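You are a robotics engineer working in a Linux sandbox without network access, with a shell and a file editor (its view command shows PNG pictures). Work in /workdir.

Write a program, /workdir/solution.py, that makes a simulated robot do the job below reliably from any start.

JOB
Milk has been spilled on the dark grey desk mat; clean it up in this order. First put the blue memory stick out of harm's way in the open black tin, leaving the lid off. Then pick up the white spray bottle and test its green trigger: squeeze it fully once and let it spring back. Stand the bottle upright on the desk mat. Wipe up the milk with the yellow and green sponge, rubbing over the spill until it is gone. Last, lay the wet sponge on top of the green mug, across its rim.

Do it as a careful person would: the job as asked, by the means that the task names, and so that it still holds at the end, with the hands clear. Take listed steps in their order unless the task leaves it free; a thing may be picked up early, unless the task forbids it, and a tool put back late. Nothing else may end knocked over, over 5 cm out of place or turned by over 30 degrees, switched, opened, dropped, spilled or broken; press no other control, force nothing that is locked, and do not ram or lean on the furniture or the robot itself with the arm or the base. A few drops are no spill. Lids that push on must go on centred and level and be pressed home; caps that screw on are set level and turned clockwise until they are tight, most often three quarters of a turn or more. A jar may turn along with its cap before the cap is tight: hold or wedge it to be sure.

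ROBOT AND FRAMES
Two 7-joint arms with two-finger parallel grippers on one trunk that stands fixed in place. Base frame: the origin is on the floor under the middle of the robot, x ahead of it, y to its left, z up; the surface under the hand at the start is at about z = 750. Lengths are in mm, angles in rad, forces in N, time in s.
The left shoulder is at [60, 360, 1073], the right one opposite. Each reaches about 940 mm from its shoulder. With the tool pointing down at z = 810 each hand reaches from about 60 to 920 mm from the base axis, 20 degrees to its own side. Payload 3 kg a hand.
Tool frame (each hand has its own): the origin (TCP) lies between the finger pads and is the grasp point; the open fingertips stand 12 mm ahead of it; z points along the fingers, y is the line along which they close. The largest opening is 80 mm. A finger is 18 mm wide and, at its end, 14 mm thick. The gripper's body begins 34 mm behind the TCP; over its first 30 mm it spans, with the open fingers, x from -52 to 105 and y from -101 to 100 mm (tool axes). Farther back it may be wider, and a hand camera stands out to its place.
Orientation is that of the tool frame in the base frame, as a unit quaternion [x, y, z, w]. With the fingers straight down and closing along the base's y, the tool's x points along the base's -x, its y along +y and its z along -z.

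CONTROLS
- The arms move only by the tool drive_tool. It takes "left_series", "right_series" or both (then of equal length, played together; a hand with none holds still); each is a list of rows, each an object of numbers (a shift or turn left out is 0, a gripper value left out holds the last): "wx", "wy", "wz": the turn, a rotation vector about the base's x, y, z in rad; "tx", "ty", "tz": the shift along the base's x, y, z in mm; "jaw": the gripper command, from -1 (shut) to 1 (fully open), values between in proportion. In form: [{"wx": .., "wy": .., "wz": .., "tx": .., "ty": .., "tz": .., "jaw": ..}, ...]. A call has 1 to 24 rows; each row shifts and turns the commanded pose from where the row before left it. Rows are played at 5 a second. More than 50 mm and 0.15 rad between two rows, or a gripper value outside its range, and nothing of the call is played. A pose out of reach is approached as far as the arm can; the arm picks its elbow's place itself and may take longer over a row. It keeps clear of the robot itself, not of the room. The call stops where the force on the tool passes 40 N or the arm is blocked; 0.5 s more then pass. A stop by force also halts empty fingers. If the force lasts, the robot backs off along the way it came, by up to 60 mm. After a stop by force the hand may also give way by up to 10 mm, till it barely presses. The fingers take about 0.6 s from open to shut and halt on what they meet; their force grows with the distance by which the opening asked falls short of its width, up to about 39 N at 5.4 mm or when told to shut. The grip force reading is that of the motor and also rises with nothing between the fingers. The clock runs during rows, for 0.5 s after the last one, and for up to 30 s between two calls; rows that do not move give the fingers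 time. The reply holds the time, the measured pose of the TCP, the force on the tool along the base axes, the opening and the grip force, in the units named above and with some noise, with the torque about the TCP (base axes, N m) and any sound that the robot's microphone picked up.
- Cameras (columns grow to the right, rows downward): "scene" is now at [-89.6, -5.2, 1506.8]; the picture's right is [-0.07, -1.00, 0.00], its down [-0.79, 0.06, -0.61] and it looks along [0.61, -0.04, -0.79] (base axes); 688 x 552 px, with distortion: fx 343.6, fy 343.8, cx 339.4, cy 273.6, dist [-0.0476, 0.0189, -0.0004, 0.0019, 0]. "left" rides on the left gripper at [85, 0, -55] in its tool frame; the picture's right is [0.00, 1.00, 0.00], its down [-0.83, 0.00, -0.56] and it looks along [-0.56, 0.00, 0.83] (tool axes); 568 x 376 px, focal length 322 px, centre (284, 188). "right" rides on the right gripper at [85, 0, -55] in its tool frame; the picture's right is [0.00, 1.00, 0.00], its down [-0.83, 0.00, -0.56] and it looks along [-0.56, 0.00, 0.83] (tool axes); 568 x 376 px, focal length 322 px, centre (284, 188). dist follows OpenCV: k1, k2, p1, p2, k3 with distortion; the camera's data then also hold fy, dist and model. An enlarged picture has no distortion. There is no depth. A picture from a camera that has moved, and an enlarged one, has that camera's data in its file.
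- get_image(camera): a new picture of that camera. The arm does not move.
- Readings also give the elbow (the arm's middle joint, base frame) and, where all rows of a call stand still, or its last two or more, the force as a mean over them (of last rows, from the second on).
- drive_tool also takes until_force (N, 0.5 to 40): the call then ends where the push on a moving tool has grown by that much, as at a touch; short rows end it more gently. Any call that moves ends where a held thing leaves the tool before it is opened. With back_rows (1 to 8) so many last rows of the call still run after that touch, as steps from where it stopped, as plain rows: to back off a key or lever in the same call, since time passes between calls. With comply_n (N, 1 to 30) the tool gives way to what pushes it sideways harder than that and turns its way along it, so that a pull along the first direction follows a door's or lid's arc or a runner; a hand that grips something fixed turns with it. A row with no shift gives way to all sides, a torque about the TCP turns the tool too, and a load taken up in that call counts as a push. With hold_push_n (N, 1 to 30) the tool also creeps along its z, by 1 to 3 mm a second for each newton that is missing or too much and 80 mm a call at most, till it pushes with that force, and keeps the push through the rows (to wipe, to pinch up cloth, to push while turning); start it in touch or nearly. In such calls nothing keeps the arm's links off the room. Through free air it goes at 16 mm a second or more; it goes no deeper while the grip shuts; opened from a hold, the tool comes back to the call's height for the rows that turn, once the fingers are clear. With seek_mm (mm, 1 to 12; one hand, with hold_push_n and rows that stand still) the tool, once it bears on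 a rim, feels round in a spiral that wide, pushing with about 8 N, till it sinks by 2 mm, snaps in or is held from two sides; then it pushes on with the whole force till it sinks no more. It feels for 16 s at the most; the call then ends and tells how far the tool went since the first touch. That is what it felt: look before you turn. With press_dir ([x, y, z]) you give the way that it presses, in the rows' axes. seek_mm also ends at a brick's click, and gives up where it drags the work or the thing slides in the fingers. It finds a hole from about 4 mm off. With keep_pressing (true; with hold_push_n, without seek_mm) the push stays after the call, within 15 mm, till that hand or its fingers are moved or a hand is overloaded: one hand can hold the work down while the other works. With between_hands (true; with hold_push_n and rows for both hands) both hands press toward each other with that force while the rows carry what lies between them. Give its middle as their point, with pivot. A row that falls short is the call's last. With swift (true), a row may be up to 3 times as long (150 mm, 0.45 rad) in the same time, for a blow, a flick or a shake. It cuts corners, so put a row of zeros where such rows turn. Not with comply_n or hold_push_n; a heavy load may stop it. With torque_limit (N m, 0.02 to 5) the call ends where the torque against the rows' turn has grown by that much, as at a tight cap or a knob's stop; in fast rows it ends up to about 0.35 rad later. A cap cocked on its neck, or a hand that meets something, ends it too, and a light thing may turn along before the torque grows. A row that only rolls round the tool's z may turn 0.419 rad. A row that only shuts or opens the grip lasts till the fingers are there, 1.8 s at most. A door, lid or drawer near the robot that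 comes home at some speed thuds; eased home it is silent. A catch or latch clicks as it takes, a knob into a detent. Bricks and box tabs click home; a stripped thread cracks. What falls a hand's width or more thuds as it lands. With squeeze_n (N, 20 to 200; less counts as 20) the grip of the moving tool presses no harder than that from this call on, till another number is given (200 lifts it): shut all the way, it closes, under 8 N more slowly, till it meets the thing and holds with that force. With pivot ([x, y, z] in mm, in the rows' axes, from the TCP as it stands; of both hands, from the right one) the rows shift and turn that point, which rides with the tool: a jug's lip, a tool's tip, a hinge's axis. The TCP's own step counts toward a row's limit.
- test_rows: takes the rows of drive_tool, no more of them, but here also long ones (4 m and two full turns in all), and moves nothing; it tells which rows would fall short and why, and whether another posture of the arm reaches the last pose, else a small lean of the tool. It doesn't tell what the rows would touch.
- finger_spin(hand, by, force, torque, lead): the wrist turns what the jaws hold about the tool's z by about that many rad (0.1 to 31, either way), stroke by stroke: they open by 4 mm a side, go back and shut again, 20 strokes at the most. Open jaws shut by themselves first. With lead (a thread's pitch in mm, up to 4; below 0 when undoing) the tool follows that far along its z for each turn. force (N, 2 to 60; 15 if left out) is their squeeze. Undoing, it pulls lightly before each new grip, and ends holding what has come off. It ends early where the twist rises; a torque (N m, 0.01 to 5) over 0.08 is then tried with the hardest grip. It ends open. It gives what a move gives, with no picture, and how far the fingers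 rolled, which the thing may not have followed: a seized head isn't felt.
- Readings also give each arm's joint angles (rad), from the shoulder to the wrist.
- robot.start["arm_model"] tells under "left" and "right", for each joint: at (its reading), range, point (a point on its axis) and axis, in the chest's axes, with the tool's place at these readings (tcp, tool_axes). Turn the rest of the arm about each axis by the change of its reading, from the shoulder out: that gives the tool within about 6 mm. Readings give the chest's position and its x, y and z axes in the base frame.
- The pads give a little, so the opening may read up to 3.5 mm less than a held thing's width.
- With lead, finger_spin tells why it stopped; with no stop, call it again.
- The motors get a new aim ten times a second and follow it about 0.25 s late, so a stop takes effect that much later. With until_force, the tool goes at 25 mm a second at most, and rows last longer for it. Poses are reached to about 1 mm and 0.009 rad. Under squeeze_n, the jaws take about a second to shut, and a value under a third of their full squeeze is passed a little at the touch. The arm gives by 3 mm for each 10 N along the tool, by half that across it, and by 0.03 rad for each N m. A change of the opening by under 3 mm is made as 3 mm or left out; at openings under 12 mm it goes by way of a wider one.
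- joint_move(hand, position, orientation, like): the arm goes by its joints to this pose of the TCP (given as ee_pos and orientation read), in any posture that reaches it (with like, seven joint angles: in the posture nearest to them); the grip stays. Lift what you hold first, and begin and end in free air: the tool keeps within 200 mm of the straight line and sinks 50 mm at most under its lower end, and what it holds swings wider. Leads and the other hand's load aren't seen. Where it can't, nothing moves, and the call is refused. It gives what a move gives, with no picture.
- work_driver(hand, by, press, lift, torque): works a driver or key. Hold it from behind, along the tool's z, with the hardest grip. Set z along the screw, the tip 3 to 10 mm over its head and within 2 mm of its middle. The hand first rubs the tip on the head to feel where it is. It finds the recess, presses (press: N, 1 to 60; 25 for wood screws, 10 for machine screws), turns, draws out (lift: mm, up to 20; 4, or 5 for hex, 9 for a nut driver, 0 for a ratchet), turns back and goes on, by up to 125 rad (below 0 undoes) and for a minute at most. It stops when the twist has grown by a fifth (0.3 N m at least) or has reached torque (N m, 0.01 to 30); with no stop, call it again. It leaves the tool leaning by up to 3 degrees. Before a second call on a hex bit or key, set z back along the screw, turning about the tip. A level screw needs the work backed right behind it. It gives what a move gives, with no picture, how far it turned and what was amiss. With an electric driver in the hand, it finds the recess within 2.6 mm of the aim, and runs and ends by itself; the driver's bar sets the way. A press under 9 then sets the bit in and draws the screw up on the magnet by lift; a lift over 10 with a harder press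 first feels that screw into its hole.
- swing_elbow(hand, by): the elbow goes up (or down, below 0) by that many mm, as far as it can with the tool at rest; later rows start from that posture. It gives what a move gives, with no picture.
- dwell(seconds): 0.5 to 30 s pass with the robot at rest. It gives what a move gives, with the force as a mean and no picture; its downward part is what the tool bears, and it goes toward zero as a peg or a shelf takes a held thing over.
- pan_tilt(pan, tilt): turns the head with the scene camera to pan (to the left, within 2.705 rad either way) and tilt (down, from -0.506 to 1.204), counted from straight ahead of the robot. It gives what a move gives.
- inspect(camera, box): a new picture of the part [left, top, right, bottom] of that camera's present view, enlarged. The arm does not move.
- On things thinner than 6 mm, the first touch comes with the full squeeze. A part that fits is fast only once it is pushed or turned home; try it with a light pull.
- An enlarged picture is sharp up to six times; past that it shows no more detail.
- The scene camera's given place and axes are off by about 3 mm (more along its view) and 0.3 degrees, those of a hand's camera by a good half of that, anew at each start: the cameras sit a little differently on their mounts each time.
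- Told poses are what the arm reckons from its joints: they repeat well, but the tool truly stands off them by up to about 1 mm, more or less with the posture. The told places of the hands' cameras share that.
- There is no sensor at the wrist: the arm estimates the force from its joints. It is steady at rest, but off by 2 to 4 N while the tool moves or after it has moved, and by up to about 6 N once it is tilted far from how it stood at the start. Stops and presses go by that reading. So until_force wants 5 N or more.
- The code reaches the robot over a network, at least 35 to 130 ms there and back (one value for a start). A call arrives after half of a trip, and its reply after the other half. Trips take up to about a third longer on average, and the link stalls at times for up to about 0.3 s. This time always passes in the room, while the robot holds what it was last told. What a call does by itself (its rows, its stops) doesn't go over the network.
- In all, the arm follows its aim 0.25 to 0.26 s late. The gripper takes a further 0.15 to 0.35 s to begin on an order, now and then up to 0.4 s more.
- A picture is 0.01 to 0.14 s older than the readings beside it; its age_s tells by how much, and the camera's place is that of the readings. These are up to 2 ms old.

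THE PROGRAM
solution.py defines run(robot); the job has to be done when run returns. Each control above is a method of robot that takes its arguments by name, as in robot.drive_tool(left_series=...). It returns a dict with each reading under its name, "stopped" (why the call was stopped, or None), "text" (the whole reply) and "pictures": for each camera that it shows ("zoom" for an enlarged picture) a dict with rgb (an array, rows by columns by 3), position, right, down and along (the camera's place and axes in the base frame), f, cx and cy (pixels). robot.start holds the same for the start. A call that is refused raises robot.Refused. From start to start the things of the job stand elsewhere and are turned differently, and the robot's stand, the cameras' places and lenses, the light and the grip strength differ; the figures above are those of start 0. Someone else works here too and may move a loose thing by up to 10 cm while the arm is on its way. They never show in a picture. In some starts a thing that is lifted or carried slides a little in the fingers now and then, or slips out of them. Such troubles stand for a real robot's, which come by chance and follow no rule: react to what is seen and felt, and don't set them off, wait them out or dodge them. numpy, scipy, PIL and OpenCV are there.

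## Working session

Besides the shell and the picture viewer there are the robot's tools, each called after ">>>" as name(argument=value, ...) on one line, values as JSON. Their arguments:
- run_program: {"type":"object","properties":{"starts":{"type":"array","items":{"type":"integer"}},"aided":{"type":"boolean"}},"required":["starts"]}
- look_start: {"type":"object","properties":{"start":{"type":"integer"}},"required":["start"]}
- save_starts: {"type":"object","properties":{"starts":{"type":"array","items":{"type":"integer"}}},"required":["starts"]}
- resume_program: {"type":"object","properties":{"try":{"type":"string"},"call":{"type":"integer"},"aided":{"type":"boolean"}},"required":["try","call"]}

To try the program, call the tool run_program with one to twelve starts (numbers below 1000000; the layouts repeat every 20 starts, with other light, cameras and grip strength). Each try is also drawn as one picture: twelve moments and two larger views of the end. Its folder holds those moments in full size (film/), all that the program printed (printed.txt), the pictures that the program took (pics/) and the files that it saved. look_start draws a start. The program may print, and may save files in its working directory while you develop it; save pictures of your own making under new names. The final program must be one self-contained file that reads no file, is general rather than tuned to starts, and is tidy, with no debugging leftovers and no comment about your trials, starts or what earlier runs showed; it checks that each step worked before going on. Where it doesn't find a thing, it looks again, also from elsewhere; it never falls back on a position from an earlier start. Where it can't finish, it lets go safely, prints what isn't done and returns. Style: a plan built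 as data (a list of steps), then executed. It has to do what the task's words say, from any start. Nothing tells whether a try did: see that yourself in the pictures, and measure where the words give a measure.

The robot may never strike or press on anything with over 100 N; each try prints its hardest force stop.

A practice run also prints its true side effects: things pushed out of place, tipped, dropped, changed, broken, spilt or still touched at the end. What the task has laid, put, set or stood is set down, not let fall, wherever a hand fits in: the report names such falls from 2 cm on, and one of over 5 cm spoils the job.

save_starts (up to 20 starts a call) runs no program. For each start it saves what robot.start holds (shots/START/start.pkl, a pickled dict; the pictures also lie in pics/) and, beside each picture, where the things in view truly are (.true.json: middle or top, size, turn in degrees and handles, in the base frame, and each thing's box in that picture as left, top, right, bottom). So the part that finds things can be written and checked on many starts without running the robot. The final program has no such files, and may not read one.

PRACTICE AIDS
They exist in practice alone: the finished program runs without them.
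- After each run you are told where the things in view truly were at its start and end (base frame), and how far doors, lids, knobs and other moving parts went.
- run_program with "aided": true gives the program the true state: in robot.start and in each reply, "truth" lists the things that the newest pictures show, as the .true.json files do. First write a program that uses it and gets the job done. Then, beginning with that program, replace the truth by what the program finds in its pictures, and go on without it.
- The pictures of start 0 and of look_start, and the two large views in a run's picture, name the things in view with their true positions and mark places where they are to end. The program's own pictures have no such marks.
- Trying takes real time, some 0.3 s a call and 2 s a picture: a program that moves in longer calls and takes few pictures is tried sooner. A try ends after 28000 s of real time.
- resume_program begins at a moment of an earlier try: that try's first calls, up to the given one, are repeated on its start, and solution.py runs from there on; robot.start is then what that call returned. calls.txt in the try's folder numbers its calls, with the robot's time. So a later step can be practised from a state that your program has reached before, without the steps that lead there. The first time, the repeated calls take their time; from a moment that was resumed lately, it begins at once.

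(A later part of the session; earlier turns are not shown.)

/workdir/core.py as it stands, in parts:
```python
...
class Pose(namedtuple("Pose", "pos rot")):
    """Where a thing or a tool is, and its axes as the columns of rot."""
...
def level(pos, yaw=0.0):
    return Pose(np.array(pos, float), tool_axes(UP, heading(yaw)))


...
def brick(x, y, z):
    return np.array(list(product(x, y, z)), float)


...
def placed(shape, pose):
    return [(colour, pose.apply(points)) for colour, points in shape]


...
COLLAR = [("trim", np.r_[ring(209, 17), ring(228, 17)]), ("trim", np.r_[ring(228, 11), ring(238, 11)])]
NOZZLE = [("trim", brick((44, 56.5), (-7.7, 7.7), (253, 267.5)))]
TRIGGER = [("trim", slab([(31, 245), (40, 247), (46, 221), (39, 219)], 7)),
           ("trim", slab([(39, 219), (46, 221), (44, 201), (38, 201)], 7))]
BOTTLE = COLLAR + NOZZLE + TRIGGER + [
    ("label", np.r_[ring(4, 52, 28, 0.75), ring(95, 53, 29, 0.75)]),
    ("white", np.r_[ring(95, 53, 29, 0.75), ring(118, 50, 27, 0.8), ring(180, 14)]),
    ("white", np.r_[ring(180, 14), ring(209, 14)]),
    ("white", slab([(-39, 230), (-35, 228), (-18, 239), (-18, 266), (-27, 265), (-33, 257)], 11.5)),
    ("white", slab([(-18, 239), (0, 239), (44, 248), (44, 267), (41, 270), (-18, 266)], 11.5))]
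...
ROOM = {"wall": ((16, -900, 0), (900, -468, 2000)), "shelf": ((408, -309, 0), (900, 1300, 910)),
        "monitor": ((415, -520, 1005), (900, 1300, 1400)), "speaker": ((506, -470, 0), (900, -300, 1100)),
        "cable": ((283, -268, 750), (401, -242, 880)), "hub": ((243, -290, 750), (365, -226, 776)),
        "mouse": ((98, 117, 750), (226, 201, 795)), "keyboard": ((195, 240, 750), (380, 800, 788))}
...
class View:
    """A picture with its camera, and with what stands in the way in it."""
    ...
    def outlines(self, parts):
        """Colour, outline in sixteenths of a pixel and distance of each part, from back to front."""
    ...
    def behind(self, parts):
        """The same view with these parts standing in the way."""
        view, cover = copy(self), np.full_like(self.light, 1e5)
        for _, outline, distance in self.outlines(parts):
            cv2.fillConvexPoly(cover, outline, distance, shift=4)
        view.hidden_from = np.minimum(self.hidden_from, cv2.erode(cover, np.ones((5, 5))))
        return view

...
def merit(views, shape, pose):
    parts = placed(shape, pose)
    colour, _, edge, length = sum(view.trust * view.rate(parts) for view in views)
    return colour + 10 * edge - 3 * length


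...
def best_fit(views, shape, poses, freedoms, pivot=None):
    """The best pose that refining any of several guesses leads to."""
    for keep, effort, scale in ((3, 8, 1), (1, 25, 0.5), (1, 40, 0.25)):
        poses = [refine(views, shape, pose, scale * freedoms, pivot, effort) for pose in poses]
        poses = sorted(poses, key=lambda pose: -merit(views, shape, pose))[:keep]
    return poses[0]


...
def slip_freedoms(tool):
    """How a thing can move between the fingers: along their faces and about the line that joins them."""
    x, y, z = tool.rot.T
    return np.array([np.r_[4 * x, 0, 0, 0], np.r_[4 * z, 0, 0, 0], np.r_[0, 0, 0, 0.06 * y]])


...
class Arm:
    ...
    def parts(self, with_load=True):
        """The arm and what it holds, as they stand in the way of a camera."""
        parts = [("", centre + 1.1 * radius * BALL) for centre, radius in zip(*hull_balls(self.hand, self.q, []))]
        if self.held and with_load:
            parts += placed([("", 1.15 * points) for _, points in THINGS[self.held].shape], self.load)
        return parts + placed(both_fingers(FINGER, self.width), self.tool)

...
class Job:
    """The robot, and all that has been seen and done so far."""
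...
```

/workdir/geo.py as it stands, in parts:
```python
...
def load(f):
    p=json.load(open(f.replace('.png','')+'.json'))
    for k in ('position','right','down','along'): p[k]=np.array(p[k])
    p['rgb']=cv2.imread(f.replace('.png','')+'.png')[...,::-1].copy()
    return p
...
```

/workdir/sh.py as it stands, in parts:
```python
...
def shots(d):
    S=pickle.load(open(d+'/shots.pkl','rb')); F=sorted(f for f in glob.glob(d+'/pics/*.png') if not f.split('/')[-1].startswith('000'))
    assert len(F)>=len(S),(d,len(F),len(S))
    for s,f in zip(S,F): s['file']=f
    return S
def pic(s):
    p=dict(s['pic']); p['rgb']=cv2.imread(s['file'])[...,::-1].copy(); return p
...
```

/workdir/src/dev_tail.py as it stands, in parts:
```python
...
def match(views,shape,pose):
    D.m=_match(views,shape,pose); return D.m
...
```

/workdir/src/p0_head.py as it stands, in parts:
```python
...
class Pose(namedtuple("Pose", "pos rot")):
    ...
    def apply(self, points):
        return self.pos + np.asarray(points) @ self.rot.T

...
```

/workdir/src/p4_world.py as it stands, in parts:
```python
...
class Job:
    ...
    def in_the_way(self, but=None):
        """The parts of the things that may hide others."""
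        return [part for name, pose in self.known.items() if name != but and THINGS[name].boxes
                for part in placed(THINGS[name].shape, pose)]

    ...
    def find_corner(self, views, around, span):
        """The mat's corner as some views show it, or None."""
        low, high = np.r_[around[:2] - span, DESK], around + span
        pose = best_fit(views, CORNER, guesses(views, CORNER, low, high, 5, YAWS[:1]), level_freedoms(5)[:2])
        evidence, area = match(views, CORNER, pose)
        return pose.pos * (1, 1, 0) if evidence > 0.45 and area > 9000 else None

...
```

```bash
cd /workdir && cat runs/015_start8/log.txt | cut -c1-230; cat sh.py m.py ev.py lg.sh; ls runs/015_start8 runs/015_start8/pics | head -80
```

```text
  0 ===== look_round 0.0 cpu 0
  1 TRIGGER -0.0
  6 corner [ 364.6 -320.9    0. ] ev 0.95 17628 [0.6 5.1 0. ]
  6 choose [0] [ 394.6 -544.9 1150. ] z [   0.    0. -100.] room 112 [-0.5 -0.6 -0.   2.4 -0.   1.3 -0.5]
 10 corner [ 363.1 -330.1    0. ] ev 0.83 34257 [-0.9 -4.1  0. ]
 10 find bottle None ev 0.66 24365 [ 474.4 -430.3  750. ] 160  err [-2.   1.6  0. ] 0.2
 10 find mug None ev 0.74 18373 [ 669.7 -437.4  750. ] 89  err [3.7 4.6 0. ] -1.0
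 10 find sponge None ev 0.84 6638 [ 601.6 -271.5  770. ] -89  err [1.6 8.5 0. ] 1.5
 10 find tin None ev 0.71 16095 [ 493.6 -575.6  750. ] -145  err [-2.4 -0.6  0. ] 0.8
 10 find stick None ev 0.36 2129 [ 649.  -668.8  754. ] 80  err [ 1.  -1.8  0. ] 5.0
 12 corner [ 361.7 -322.4    0. ] ev 0.97 17086 [-2.3  3.6  0. ]
 12 milk 569 926 [58. 26.] [118.  94.]
 12 ===== stow_stick 16.5 cpu 6
 13 choose [5] [ 651. -657.  764.] z [   0.    0. -100.] room 25 [-0.5  0.6 -0.   1.8 -0.   0.8 -1.9]
 17 find stick 30 ev 0.93 1049 [ 648.1 -668.9  754. ] 75  err [ 0.1 -1.9  0. ] 0.4
 21 down stick [ 0.5  0.3 -0.6] ev 0.87 926 grip at [15.   1.5 10. ]
 23 take stick 17.3 24.5
 25 load right stick ev 0.95 947 shift [ 0.7  2.7 -1.1] turn [ 3.8 -1.  -0. ] err [ 0.2  1.5 -0.8] -0.6
 25 choose [216] [ 483.3 -582.8  769.5] z [   0.    0. -100.] room 39 [-1.6  0.7  1.1  2.4 -1.   0.7 -3.5]
 31 find tin 30 ev 0.76 7104 [ 496.2 -573.2  750. ] -146  err [0.2 1.8 0. ] 0.1
 34 release stick [ 485.6 -580.3  768.4] [ 496.  -573.2  757.9] [-0.4, 2.3, -0.1]
 37 find tin 10 ev 0.79 8966 [ 495.6 -571.9  750. ] 34  err [0.6 2.1 0. ] -0.3
 37 find stick 30 ev 0.93 1062 [ 496.8 -568.2  758. ] -145  err [-0.2  0.8  0. ] 0.6
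 37 ===== squeeze_trigger 45.4 cpu 9
 38 choose [0] [ 474.4 -430.3 1000. ] z [   0.    0. -100.] room 248 [-0.2 -0.4 -0.   2.4 -0.   1.1  0.2]
 44 find bottle 30 ev 1.08 5760 [ 472.9 -431.4  750. ] 161  err [-3.4  0.4  0. ] 0.7
 48 down bottle [ 0.5 -0.1  0. ] ev 2.83 330 grip at [  0.   0. 250.]
 50 take bottle 23.9 24.1
 52 load right bottle ev 2.59 809 shift [ 4.2 -1.4 -2.6] turn [0. 0. 0.] err [ 1.3 -1.7 -2.6] -0.2
 52 route [  37.2   74.6 1046.6] 146 [  28.   221.5 1045.8] 148 [ 101.7  346.  1045.1] 180
 56 load right bottle ev 2.86 814 shift [-0.4  0.   0.6] turn [0. 0. 0.] err [ 0.8 -0.8 -1.4] -0.1
 58 load left bottle ev 0.67 1959 shift [4.2 0.  5. ] turn [-0.  -2.2  0. ] err [ 5.2 -1.1  3. ] -0.2
 62 TRIGGER 20.0
 62 ===== release_trigger 86.3 cpu 11
 62 squeeze 51.8 19.2 [-6.1, 1.0, -2.7] [-2.6, 1.8, -5.4] [ 0.1  0.1  0.6  2.1 -0.   1.   0.8]
 64 TRIGGER -0.0
 67 load left bottle ev 0.42 1409 shift [6.8 0.  8.8] turn [-0.  -2.9  0. ] err [13.4 -0.9  7.2] -0.2
 69 ===== stand_bottle 92.9 cpu 11
 70 STOP drive_tool stopped in row 11 (right hand): the force on the tool change [ 464.8   15.9 1006. ] 23.9 24.1
 70 release bottle [ 464.8   15.9 1006. ] [469.3  15.4 753.5] [-2.1, 1.0, -5.4]
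 71 MOVED bottle [462.5  16.  755. ] -> [457.5  16.  754. ] 3.14 tilt 0
 73 find bottle 20 ev 1.21 5481 [455.   14.9 754. ] 180  err [-2.5 -1.1  0. ] -0.3
 73 ===== wipe_milk 98.9 cpu 11
 74 choose [0] [ 601.6 -271.5  778. ] z [   0.    0. -100.] room 71 [ 0.2  0.3  0.   2.2 -0.   0.6 -1.4]
 80 find sponge 30 ev 0.99 6444 [ 603.7 -280.5  770. ] 91  err [ 3.7 -0.5  0. ] 1.0
 84 down sponge [-0.6  0.1  0.6] ev 0.96 5754 grip at [0. 0. 8.]
 86 take sponge 34.9 9.4
 87 choose [0] [ 613.1 -270.1  860. ] z [   0.    0. -100.] room 45 [ 0.2  0.4 -0.   2.2  0.   0.6  1.7]
 90 corner [ 361.8 -322.     0. ] ev 0.98 17064 [-2.2  4.   0. ]
 90 milk 754 1878 [58. 26.] [288. 414.]
 90 choose [0] [ 451.1 -268.4  775.9] z [   0.    0. -100.] room 14 [ 0.2  0.1  0.   2.7 -0.   0.3  1.8]
103 SETBACK there is no room for the hand
104 choose [0] [ 393.1 -554.1 1150. ] z [   0.    0. -100.] room 141 [-0.5 -0.6 -0.   2.4 -0.   1.3 -0.5]
108 corner [ 362.3 -329.9    0. ] ev 0.84 33271 [-1.7 -3.9  0. ]
108 find bottle None ev 1.08 10131 [460.6  26.8 754. ] 180  err [ 2.1 10.8  0. ] -0.1
108 find mug None ev 0.82 9538 [ 670.  -431.6  750. ] 88  err [ 4.  10.4  0. ] -1.5
108 find tin None ev 0.52 18097 [ 389.9 -285.2  754. ] -87  err [-105.1  288.8    4. ] 58.5
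108 find stick None ev 0.53 2110 [ 481.9 -582.4  754. ] -85  err [-15.1 -13.4  -4. ] 61.3
108 choose [0] [ 612.3 -269.9  860. ] z [   0.    0. -100.] room 45 [ 0.2  0.4  0.   2.2 -0.   0.6  1.7]
111 corner [ 361.6 -322.5    0. ] ev 0.97 17124 [-2.4  3.5  0. ]
111 milk 754 963 [130. 376.] [288. 414.]
111 SETBACK there is no room for the hand
112 choose [0] [ 392.3 -553.9 1150. ] z [   0.    0. -100.] room 141 [-0.5 -0.6 -0.   2.4 -0.   1.3 -0.5]
116 corner [ 362.5 -330.2    0. ] ev 0.85 32884 [-1.5 -4.2  0. ]
116 find bottle None ev 1.09 10010 [460.7  26.8 754. ] 180  err [ 2.2 10.8  0. ] -0.1
116 find mug None ev 0.82 9527 [ 670.3 -432.3  750. ] 89  err [4.3 9.7 0. ] -0.8
116 find tin None ev 0.52 17985 [ 390.8 -286.3  754. ] -87  err [-104.2  287.7    4. ] 58.8
116 find stick None ev 0.50 1810 [ 479.  -566.5  754. ] -152  err [-18.    2.5  -4. ] -5.8
116 choose [0] [ 612.5 -270.2  860. ] z [   0.    0. -100.] room 45 [ 0.2  0.4 -0.   2.2  0.   0.6  1.7]
119 corner [ 362.1 -322.2    0. ] ev 0.98 17122 [-1.9  3.8  0. ]
119 milk 754 963 [130. 376.] [288. 414.]
119 SETBACK there is no room for the hand
120 choose [0] [ 392.5 -554.2 1150. ] z [   0.    0. -100.] room 141 [-0.5 -0.6 -0.   2.4 -0.   1.3 -0.5]
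124 corner [ 362.1 -330.2    0. ] ev 0.84 33041 [-1.9 -4.2  0. ]
124 find bottle None ev 1.09 9987 [461.1  26.5 754. ] 180  err [ 2.6 10.5  0. ] -0.2
124 find mug None ev 0.82 9461 [ 670.7 -431.8  750. ] 92  err [ 4.7 10.2  0. ] 2.1
124 find tin None ev 0.51 18043 [ 390.2 -285.6  754. ] -88  err [-104.8  288.4    4. ] 58.2
124 find stick None ev 0.53 1729 [ 480.3 -565.7  754. ] -157  err [-16.7   3.3  -4. ] -11.2
124 choose [0] [ 612.1 -270.2  860. ] z [   0.    0. -100.] room 45 [ 0.2  0.4 -0.   2.2  0.   0.6  1.7]
127 corner [ 361.8 -322.5    0. ] ev 0.98 17101 [-2.2  3.5  0. ]
127 milk 754 963 [130. 376.] [288. 414.]
127 SETBACK there is no room for the hand
128 choose [0] [ 392.1 -554.2 1150. ] z [   0.    0. -100.] room 141 [-0.5 -0.6  0.   2.4  0.   1.3 -0.5]
132 corner [ 361.9 -330.     0. ] ev 0.84 32948 [-2.1 -4.   0. ]
132 find bottle None ev 1.11 9976 [460.8  26.6 754. ] 180  err [ 2.3 10.7  0. ] -0.1
132 find mug None ev 0.83 9496 [ 670.9 -432.1  750. ] 92  err [4.9 9.9 0. ] 1.6
132 find tin None ev 0.51 18010 [ 390.2 -286.1  754. ] -87  err [-104.8  287.9    4. ] 59.4
132 find stick None ev 0.54 1781 [ 480.4 -565.2  754. ] -155  err [-16.6   3.8  -4. ] -9.1
132 choose [0] [ 611.9 -270.   860. ] z [   0.    0. -100.] room 45 [ 0.2  0.4  0.   2.2 -0.   0.6  1.7]
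135 corner [ 362.1 -322.4    0. ] ev 0.98 17085 [-1.9  3.6  0. ]
135 milk 754 963 [130. 376.] [288. 414.]
135 SETBACK there is no room for the hand
136 choose [0] [ 391.9 -554.  1150. ] z [   0.    0. -100.] room 141 [-0.5 -0.6  0.   2.4  0.   1.3 -0.5]
140 corner [ 362.2 -330.4    0. ] ev 0.83 33191 [-1.8 -4.4  0. ]
140 find bottle None ev 1.08 10036 [460.1  26.5 754. ] 180  err [ 1.6 10.5  0. ] -0.4
140 find mug None ev 0.81 9553 [ 669.6 -431.9  750. ] 86  err [ 3.6 10.1  0. ] -4.0
140 find tin None ev 0.50 18021 [ 389.5 -286.   754. ] -87  err [-105.5  288.     4. ] 59.3
140 find stick None ev 0.52 1793 [ 478.8 -566.3  754. ] -155  err [-18.2   2.7  -4. ] -9.5
140 choose [0] [ 612.2 -270.4  860. ] z [   0.    0. -100.] room 45 [ 0.2  0.4 -0.   2.2  0.   0.6  1.7]
143 corner [ 361.9 -322.2    0. ] ev 0.98 17101 [-2.1  3.8  0. ]
143 milk 754 963 [130. 376.] [288. 414.]
143 SETBACK there is no room for the hand
144 choose [0] [ 392.2 -554.4 1150. ] z [   0.    0. -100.] room 141 [-0.5 -0.6  0.   2.4  0.   1.3 -0.5]
148 corner [ 362.4 -330.5    0. ] ev 0.84 32892 [-1.6 -4.5  0. ]
148 find bottle None ev 1.09 10005 [460.7  26.5 754. ] 180  err [ 2.2 10.5  0. ] -0.2
148 find mug None ev 0.81 9548 [ 670.3 -432.5  750. ] 89  err [4.3 9.5 0. ] -1.4
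148 find tin None ev 0.51 18041 [ 389.6 -285.7  754. ] -88  err [-105.4  288.3    4. ] 58.1
148 find stick None ev 0.54 2124 [ 481.9 -583.6  754. ] -84  err [-15.1 -14.6  -4. ] 61.8
148 choose [0] [ 612.4 -270.5  860. ] z [   0.    0. -100.] room 45 [ 0.2  0.4 -0.   2.2  0.   0.6  1.7]
151 corner [ 362.2 -322.3    0. ] ev 0.97 17106 [-1.8  3.7  0. ]
151 milk 754 963 [130. 376.] [288. 414.]
151 SETBACK there is no room for the hand
152 choose [0] [ 392.4 -554.5 1150. ] z [   0.    0. -100.] room 141 [-0.5 -0.6  0.   2.4  0.   1.3 -0.5]
156 corner [ 362.9 -330.2    0. ] ev 0.85 32960 [-1.1 -4.2  0. ]
156 find bottle None ev 1.09 10044 [459.9  26.4 754. ] 180  err [ 1.4 10.5  0. ] -0.1
156 find mug None ev 0.81 9551 [ 669.6 -432.8  750. ] 86  err [3.6 9.2 0. ] -4.4
156 find tin None ev 0.52 18062 [ 390.1 -285.5  754. ] -88  err [-104.9  288.5    4. ] 57.8
156 find stick None ev 0.52 1745 [ 479.3 -566.2  754. ] -158  err [-17.7   2.8  -4. ] -12.2
156 choose [1] [462.9 129.8 850. ] z [   0.    0. -100.] room 24 [ 1.9  1.1 -1.2  1.8  1.2  1.1  1.8]
160 STOP drive_tool stopped in row 17 (right hand): the force on the tool change [464.4 130.4 777.5] 34.9 9.8
160 release sponge [464.4 130.4 777.5] [464.4 130.7 768.2] [-3.2, 2.0, 3.4]
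162 END 289.6 cal [[-0.5, 1.9, -0.7], [-1.0, 1.9, -1.6], [-0.8, 1.8, -1.2], [-0.8, 0.2, -1.2]]
import pickle,glob,numpy as np,cv2
def shots(d):
    S=pickle.load(open(d+'/shots.pkl','rb')); F=sorted(f for f in glob.glob(d+'/pics/*.png') if not f.split('/')[-1].startswith('000'))
    assert len(F)>=len(S),(d,len(F),len(S))
    for s,f in zip(S,F): s['file']=f
    return S
def pic(s):
    p=dict(s['pic']); p['rgb']=cv2.imread(s['file'])[...,::-1].copy(); return p
if __name__=='__main__':
    import sys
    # sh.py dirs-glob tag[:cam] ...
    for d in sorted(glob.glob('runs/'+sys.argv[1])):
        for s in shots(d):
            if s['tag'] in sys.argv[2:] or s['tag']+':'+s['cam'] in sys.argv[2:]: print(s['file'])
import sys,cv2,numpy as np
# usage: m.py out cols scale files...
out,cols,sc=sys.argv[1],int(sys.argv[2]),float(sys.argv[3])
ims=[cv2.imread(f) for f in sys.argv[4:]]
ims=[cv2.resize(i,None,fx=sc,fy=sc,interpolation=cv2.INTER_AREA if sc<1 else cv2.INTER_CUBIC) for i in ims]
for i,f in zip(ims,sys.argv[4:]):
    t='/'.join(f.split('/')[-3:]).replace('/pics','').replace('.png','')
    cv2.putText(i,t,(3,12),0,0.4,(0,255,255),1)
H=max(i.shape[0] for i in ims);W=max(i.shape[1] for i in ims)
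rows=(len(ims)+cols-1)//cols
M=np.zeros((rows*H,cols*W,3),np.uint8)
for k,i in enumerate(ims):
    M[k//cols*H:k//cols*H+i.shape[0],k%cols*W:k%cols*W+i.shape[1]]=i
cv2.imwrite(out,M)
import sys,time; sys.path.insert(0,'/workdir')
exec(''.join(open('/workdir/src/%s.py'%n).read() for n in ('p0_head','p1_arm','p2a_models','p2b_sight')))
from sh import *
np.set_printoptions(precision=1,suppress=True,linewidth=170)
def tool(s,h): return Pose(np.array(s['read'][h+'_ee_pos']),Rotation.from_quat(s['read'][h+'_orientation']).as_matrix())
def view(s):
    v=View(pic(s),1 if s['cam']=='scene' else 2.5); parts=[]
    for h in ('left','right'):
        c,r=hull_balls(h,s['read'][h+'_joint angles'],[])
        parts+=[('',a+1.1*b*BALL) for a,b in zip(c,r)]+placed(fingers(s['read'][h+'_gripper_width']),tool(s,h))
    return v.behind(parts)
def draw(v,parts,k=1,im=None,col=(255,0,255)):
    if im is None:
        im=v.rgb.copy(); im[v.hidden_from<1e4]=im[v.hidden_from<1e4]*0.6+(60,0,0)
        im=cv2.resize(im,None,fx=k,fy=k,interpolation=cv2.INTER_CUBIC)
    for c,o,d in v.outlines(parts): cv2.polylines(im,[((o+8)*k-8).astype(np.int32)],True,col,1,cv2.LINE_AA,4)
    return im
def mont(ims,cols,f='viz/a.png',sc=1):
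    H=max(i.shape[0] for i in ims);W=max(i.shape[1] for i in ims); rows=-(-len(ims)//cols)
    M=np.zeros((rows*H,cols*W,3),np.uint8)
    for k,i in enumerate(ims): M[k//cols*H:k//cols*H+i.shape[0],k%cols*W:k%cols*W+i.shape[1]]=i
    cv2.imwrite(f,cv2.resize(M[...,::-1],None,fx=sc,fy=sc,interpolation=cv2.INTER_AREA))
SHAPES=dict(bottle=BOTTLE,mug=MUG,sponge=SPONGE,tin=TIN,stick=STICK)
OLD=sorted(glob.glob('runs/014_*')+glob.glob('runs/013_start[1256]')+glob.glob('runs/011_start0'))

YAWS=np.radians(np.arange(0,360,20))
SP=dict(bottle=12,mug=12,sponge=10,tin=8,stick=5)
PER=dict(bottle=2,mug=2,sponge=1,tin=1,stick=2)
def err(n,p,t): return np.r_[(p.pos-t[0])[:2],np.degrees(wrapped(p.yaw-t[1],PER[n]*np.pi))]
def q(vs,sh,p):
    r=rating(vs,sh,p); return '%.2f %.2f %5.0f'%(r[0]/max(r[1],1),r[2]/max(r[3],1),r[1])
def get(S,tag,cam='right'):
    return ([s for s in S if s['tag']==tag and s['cam']==cam] or [None])[0]
#!/bin/bash
# usage: lg.sh runprefix pattern
for d in /workdir/runs/$1_start*; do echo "== $(basename $d)"; grep -E "$2" $d/log.txt | cut -c1-${3:-200}; done
runs/015_start8:
calls.txt
film
film.png
log.txt
pics
printed.txt
shots.pkl
solution.py

runs/015_start8/pics:
000_left.json
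000_left.png
000_right.json
000_right.png
000_scene.json
000_scene.png
007_zoom.json
007_zoom.png
009_right.json
009_right.png
011_zoom.json
011_zoom.png
014_zoom.json
014_zoom.png
017_right.json
017_right.png
020_zoom.json
020_zoom.png
024_right.json
024_right.png
029_right.json
029_right.png
034_right.json
034_right.png
036_zoom.json
036_zoom.png
044_right.json
044_right.png
050_right.json
050_right.png
053_zoom.json
053_zoom.png
057_right.json
057_right.png
062_right.json
062_right.png
067_right.json
067_right.png
070_left.json
070_left.png
076_left.json
076_left.png
080_left.json
080_left.png
081_left.json
081_left.png
088_right.json
088_right.png
094_right.json
094_right.png
096_zoom.json
096_zoom.png
101_right.json
101_right.png
109_zoom.json
109_zoom.png
128_right.json
128_right.png
131_zoom.json
131_zoom.png
135_zoom.json
135_zoom.png
138_right.json
138_right.png
140_zoom.json
140_zoom.png
144_zoom.json
144_zoom.png
147_right.json
```

```bash
cd /workdir && cat > ev.py <<'E'
import sys,time; sys.path.insert(0,'/workdir')
exec(open('/workdir/core.py').read())
from sh import *
np.set_printoptions(precision=1,suppress=True,linewidth=170)
def tool(s,h): return Pose(np.array(s['read'][h+'_ee_pos']),Rotation.from_quat(s['read'][h+'_orientation']).as_matrix())
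class FakeRobot:
    class Refused(Exception): pass
    def __init__(s,shot): s.start=dict(shot['read'])
def jobof(s):
    j=Job(FakeRobot(s)); j.corner=s.get('mycorner'); j.known={k:Pose(*v) for k,v in s.get('known',{}).items()}
    j.right.held=s.get('held'); j.right.seat=s.get('seat') and Pose(*s['seat']); j.right.camera_errors=list(s.get('cal',[]))
    return j
def view(s,at_load=False):
    j=jobof(s); p=pic(s); v=View(p,1 if s['cam']=='scene' else 2.5); v.rgb=p['rgb']
    if s['cam']=='right' and j.right.camera_errors: v.eye-=j.right.tool.rot@np.median(j.right.camera_errors,0)
    return v.behind(j.left.parts()+j.right.parts(with_load=not at_load))
def draw(v,parts,k=1,im=None,col=(255,0,255),mask=True):
    if im is None:
        im=v.rgb.copy()
        if mask: im[v.hidden_from<1e4]=im[v.hidden_from<1e4]*0.6+(60,0,0)
        im=cv2.resize(im,None,fx=k,fy=k,interpolation=cv2.INTER_CUBIC)
    for c,o,d in v.outlines(parts): cv2.polylines(im,[((o+8)*k-8).astype(np.int32)],True,col,1,cv2.LINE_AA,4)
    return im
def evim(v,c,k=1):
    e=np.clip(v.evidence[c],-1,1); return cv2.resize(np.dstack([(e*127+128).astype(np.uint8)]*3),None,fx=k,fy=k,interpolation=cv2.INTER_NEAREST)
def mont(ims,cols,f='viz/a.png',sc=1):
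    H=max(i.shape[0] for i in ims);W=max(i.shape[1] for i in ims); rows=-(-len(ims)//cols)
    M=np.zeros((rows*H,cols*W,3),np.uint8)
    for k,i in enumerate(ims): M[k//cols*H:k//cols*H+i.shape[0],k%cols*W:k%cols*W+i.shape[1]]=i
    cv2.imwrite(f,cv2.resize(M[...,::-1],None,fx=sc,fy=sc,interpolation=cv2.INTER_AREA))
OLD=sorted(glob.glob('runs/014_*')+glob.glob('runs/013_start[1256]')+glob.glob('runs/011_start0'))
def get(S,tag,cam='right'):
    return [s for s in S if s['tag']==tag and s['cam']==cam]
def tp(s,n): return level(*s['truth'][n])
E
cat > t17.py <<'E'
from ev import *
S=shots('runs/015_start8'); ims=[]
for s in S:
    if s['cam']=='left':
        v=view(s,True); j=jobof(s); print(s['n'],s['truth']['bottle'],j.right.load.pos)
        im=draw(v,placed(BOTTLE,j.right.load),1); 
        ims+=[im,evim(v,'green')]
mont(ims,2)
E
python t17.py
```

```text
58 (array([467.5,  16. , 795. ]), np.float64(3.141592653589793)) [468.5  14.9 793.1]
63 (array([461.5,  16. , 795. ]), np.float64(3.141592653589793)) [467.7  14.6 793.8]
67 (array([462.5,  16. , 795. ]), np.float64(3.141592653589793)) [469.1  15.1 793.4]
68 (array([462.5,  16. , 795. ]), np.float64(3.141592653589793)) [469.1  15.1 793.4]
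```

View /workdir/viz/a.png

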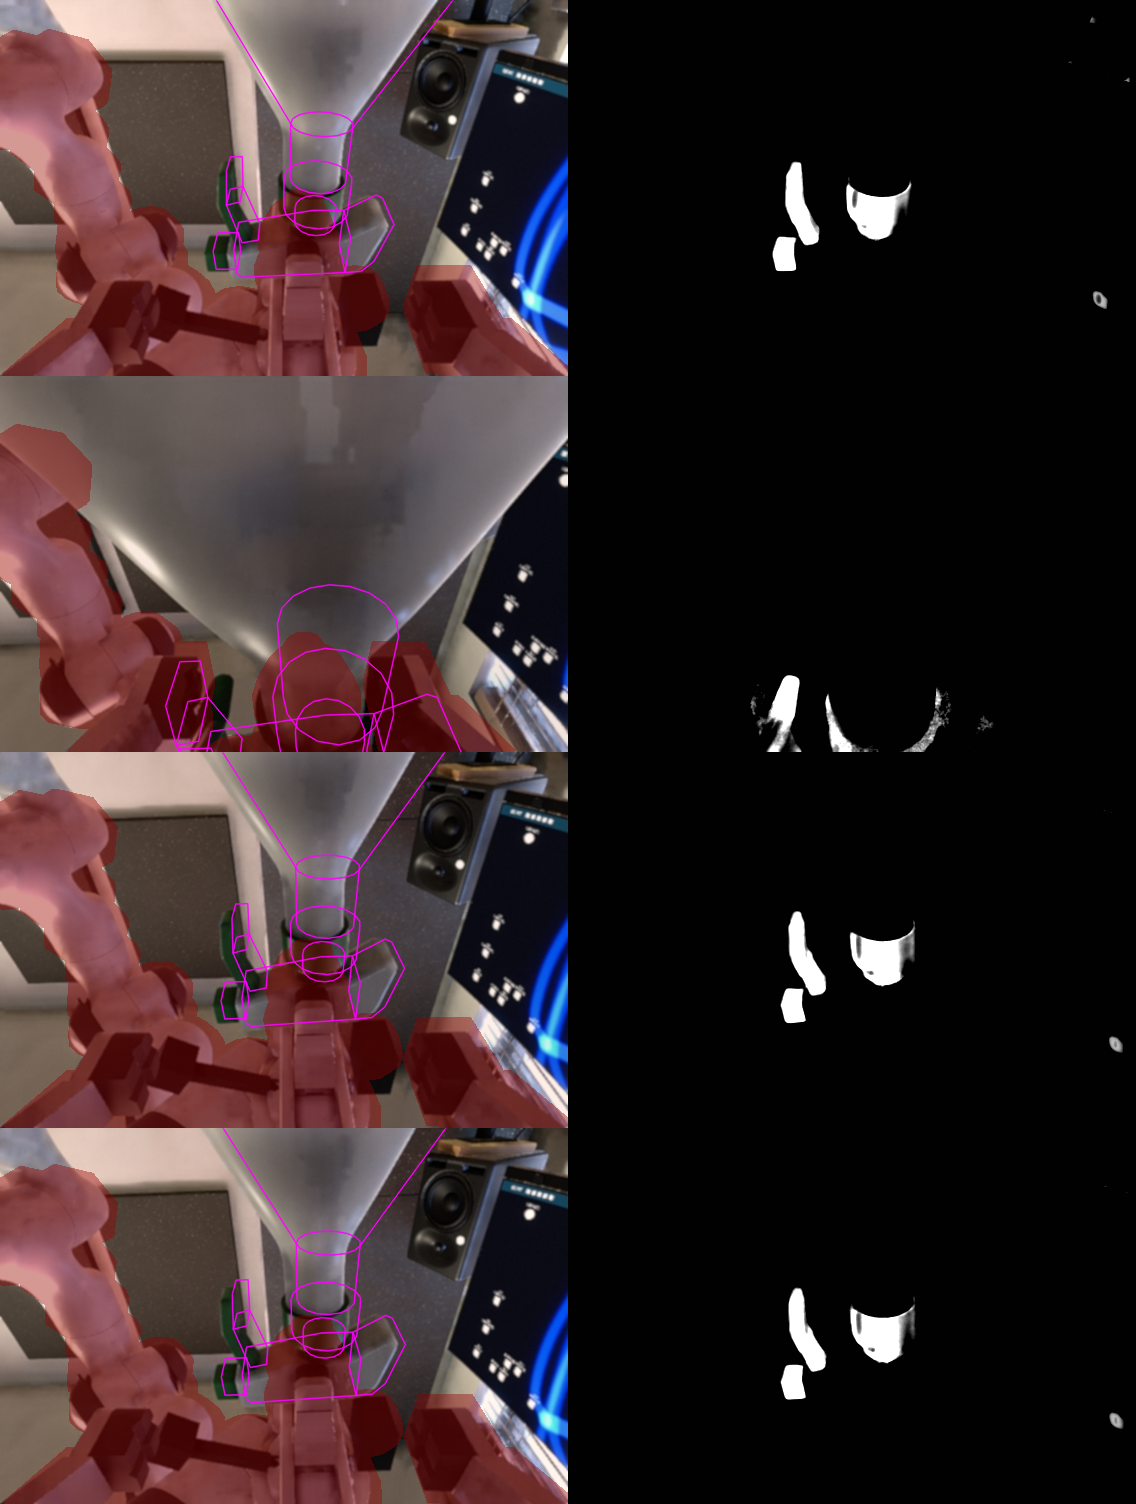

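```bash
cd /workdir && cat > t17.py <<'E'
from ev import *
S=shots('runs/015_start8'); ims=[]
s=[s for s in S if s['cam']=='left'][0]
v=view(s,True); j=jobof(s); L=COLLAR+NOZZLE+TRIGGER
t=tp(s,'bottle')
f=best_fit([v],L,[j.right.load],slip_freedoms(j.right.tool),j.right.pos)
f2=best_fit([v],L,[j.right.load],slip_freedoms(j.right.tool)[:2],j.right.pos)
print(j.right.tool, j.left.tool)
for p in (t,f,f2):
    print(p.apply((16,0,207))-t.apply((16,0,207)),match([v],L,p),merit([v],L,p),[match([v],x,p) for x in (COLLAR,NOZZLE,TRIGGER)])
    v.rgb=np.clip(pic(s)['rgb']*1.8,0,255).astype(np.uint8)
    ims.append(draw(v,placed(L,p),4,mask=False)[560:1160,780:1640])
mont(ims,2)
E
python t17.py
```

```text
Pose(pos=array([ 464.5,   15.4, 1045.6]), rot=array([[-1.,  0., -0.],
       [ 0.,  1., -0.],
       [ 0., -0., -1.]])) Pose(pos=array([ 452.9,   95.9, 1000.7]), rot=array([[-0.,  1.,  0.],
       [-0., -0., -1.],
       [-1., -0.,  0.]]))
[0. 0. 0.] (np.float64(-0.10290329430384498), np.float64(2003.4456321287607)) 256.3131320586922 [(np.float64(-0.39934600121899816), np.float64(1193.314746079359)), (np.float64(0.2711120076119775), np.float64(336.9600397590009)), (np.float64(0.4062344650691323), np.float64(496.07782703709205))]
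[-3.3 -0.6  1.8] (np.float64(0.6656905647200303), np.float64(1968.1824638807993)) 5781.550572968304 [(np.float64(-0.10786296453632471), np.float64(1187.7977306436542)), (np.float64(1.4537424604098004), np.float64(330.1004082391617)), (np.float64(1.9657457739140252), np.float64(490.27225995678936))]
[-3.4 -0.6  0.8] (np.float64(0.572208218274876), np.float64(2001.1361701229876)) 5467.717921462037 [(np.float64(-0.1350700797928447), np.float64(1187.114614165246)), (np.float64(1.2482948652563248), np.float64(331.42747386672846)), (np.float64(1.8216783024214422), np.float64(504.91306230388847))]
```

View /workdir/viz/a.png

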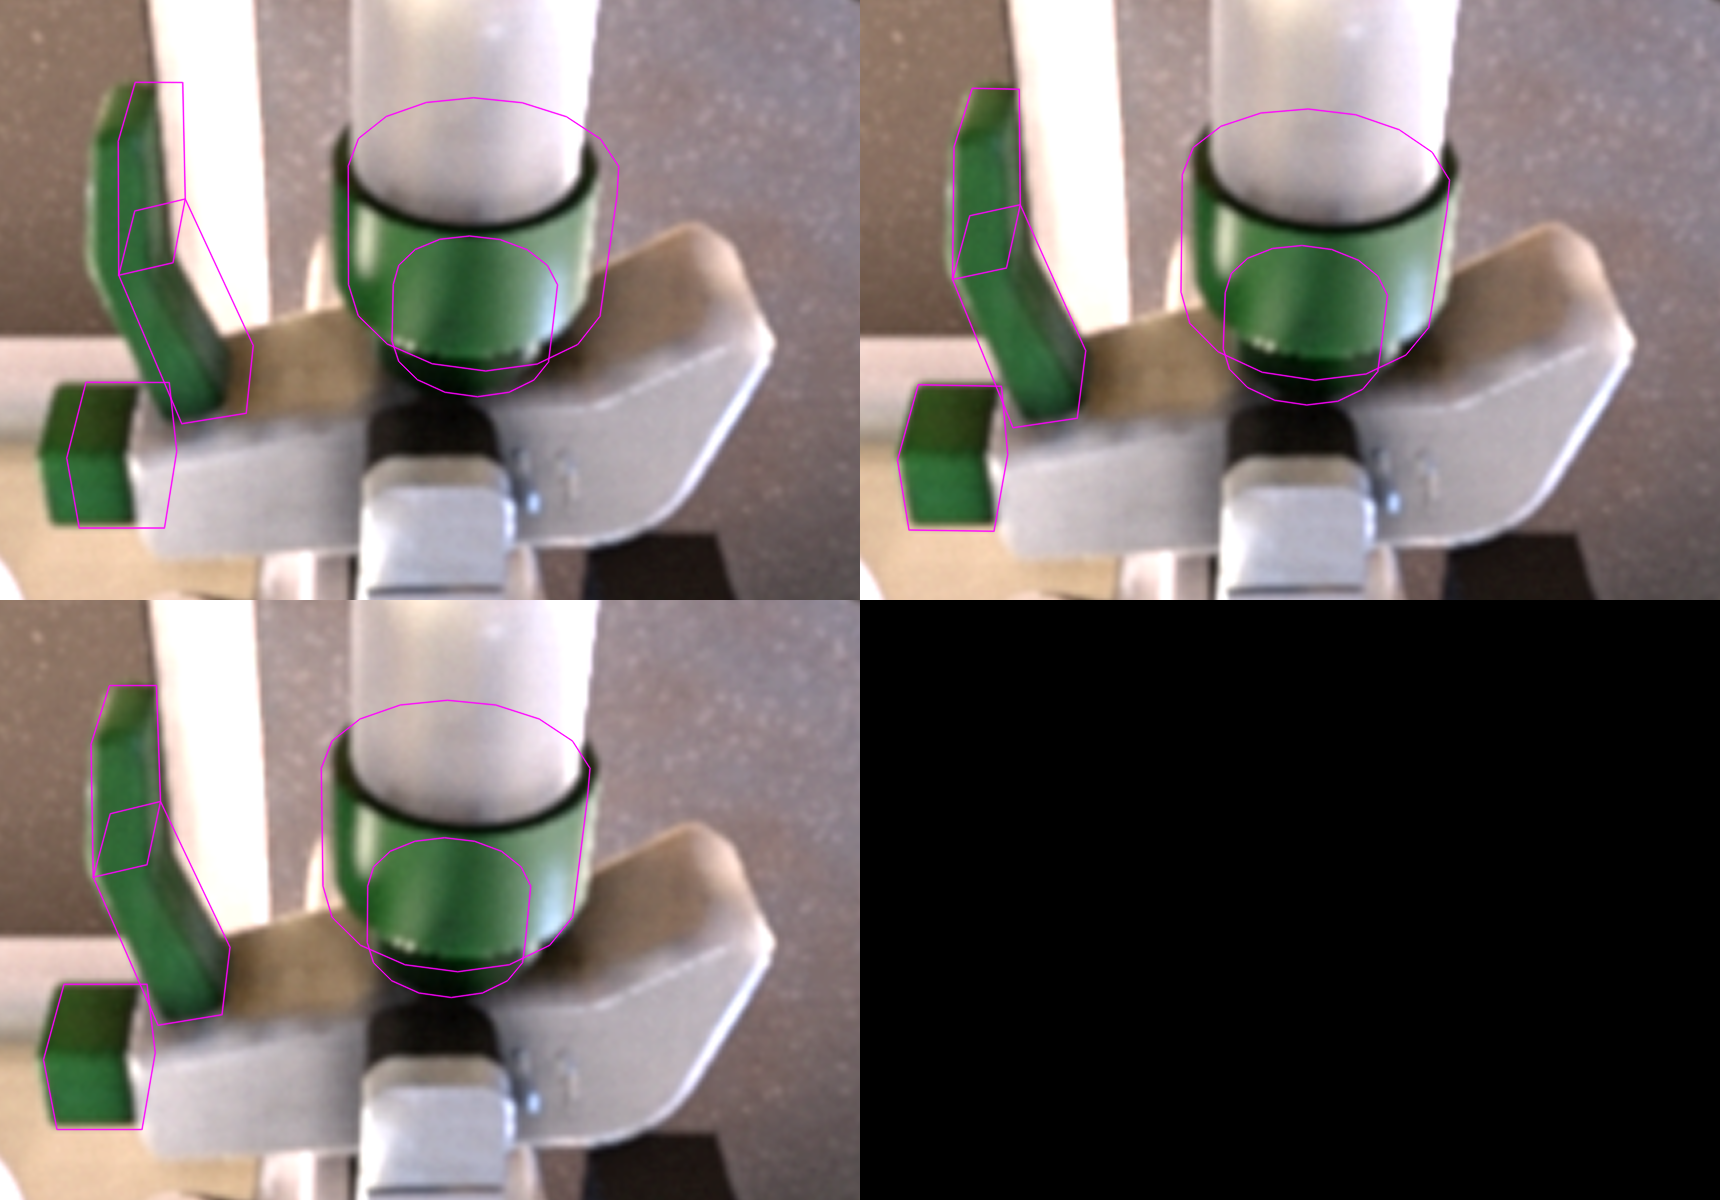

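```bash
cd /workdir && cat > t17.py <<'E'
from ev import *
S=shots('runs/015_start8'); ims=[]
for s in [s for s in S if s['n'] in (12,90,111)]:
    v=view(s); j=jobof(s)
    c=j.find_corner([v],j.corner,25)
    clutter = [("", c + brick(*zip(*ROOM[name]))) for name in ("mouse", "keyboard")]
    v=v.behind(clutter+j.in_the_way())
    ims.append(draw(v,[('',c+brick((0,380),(0,460),(754,)))]))
mont(ims,2)
E
python t17.py
```

```text
(no output)
```

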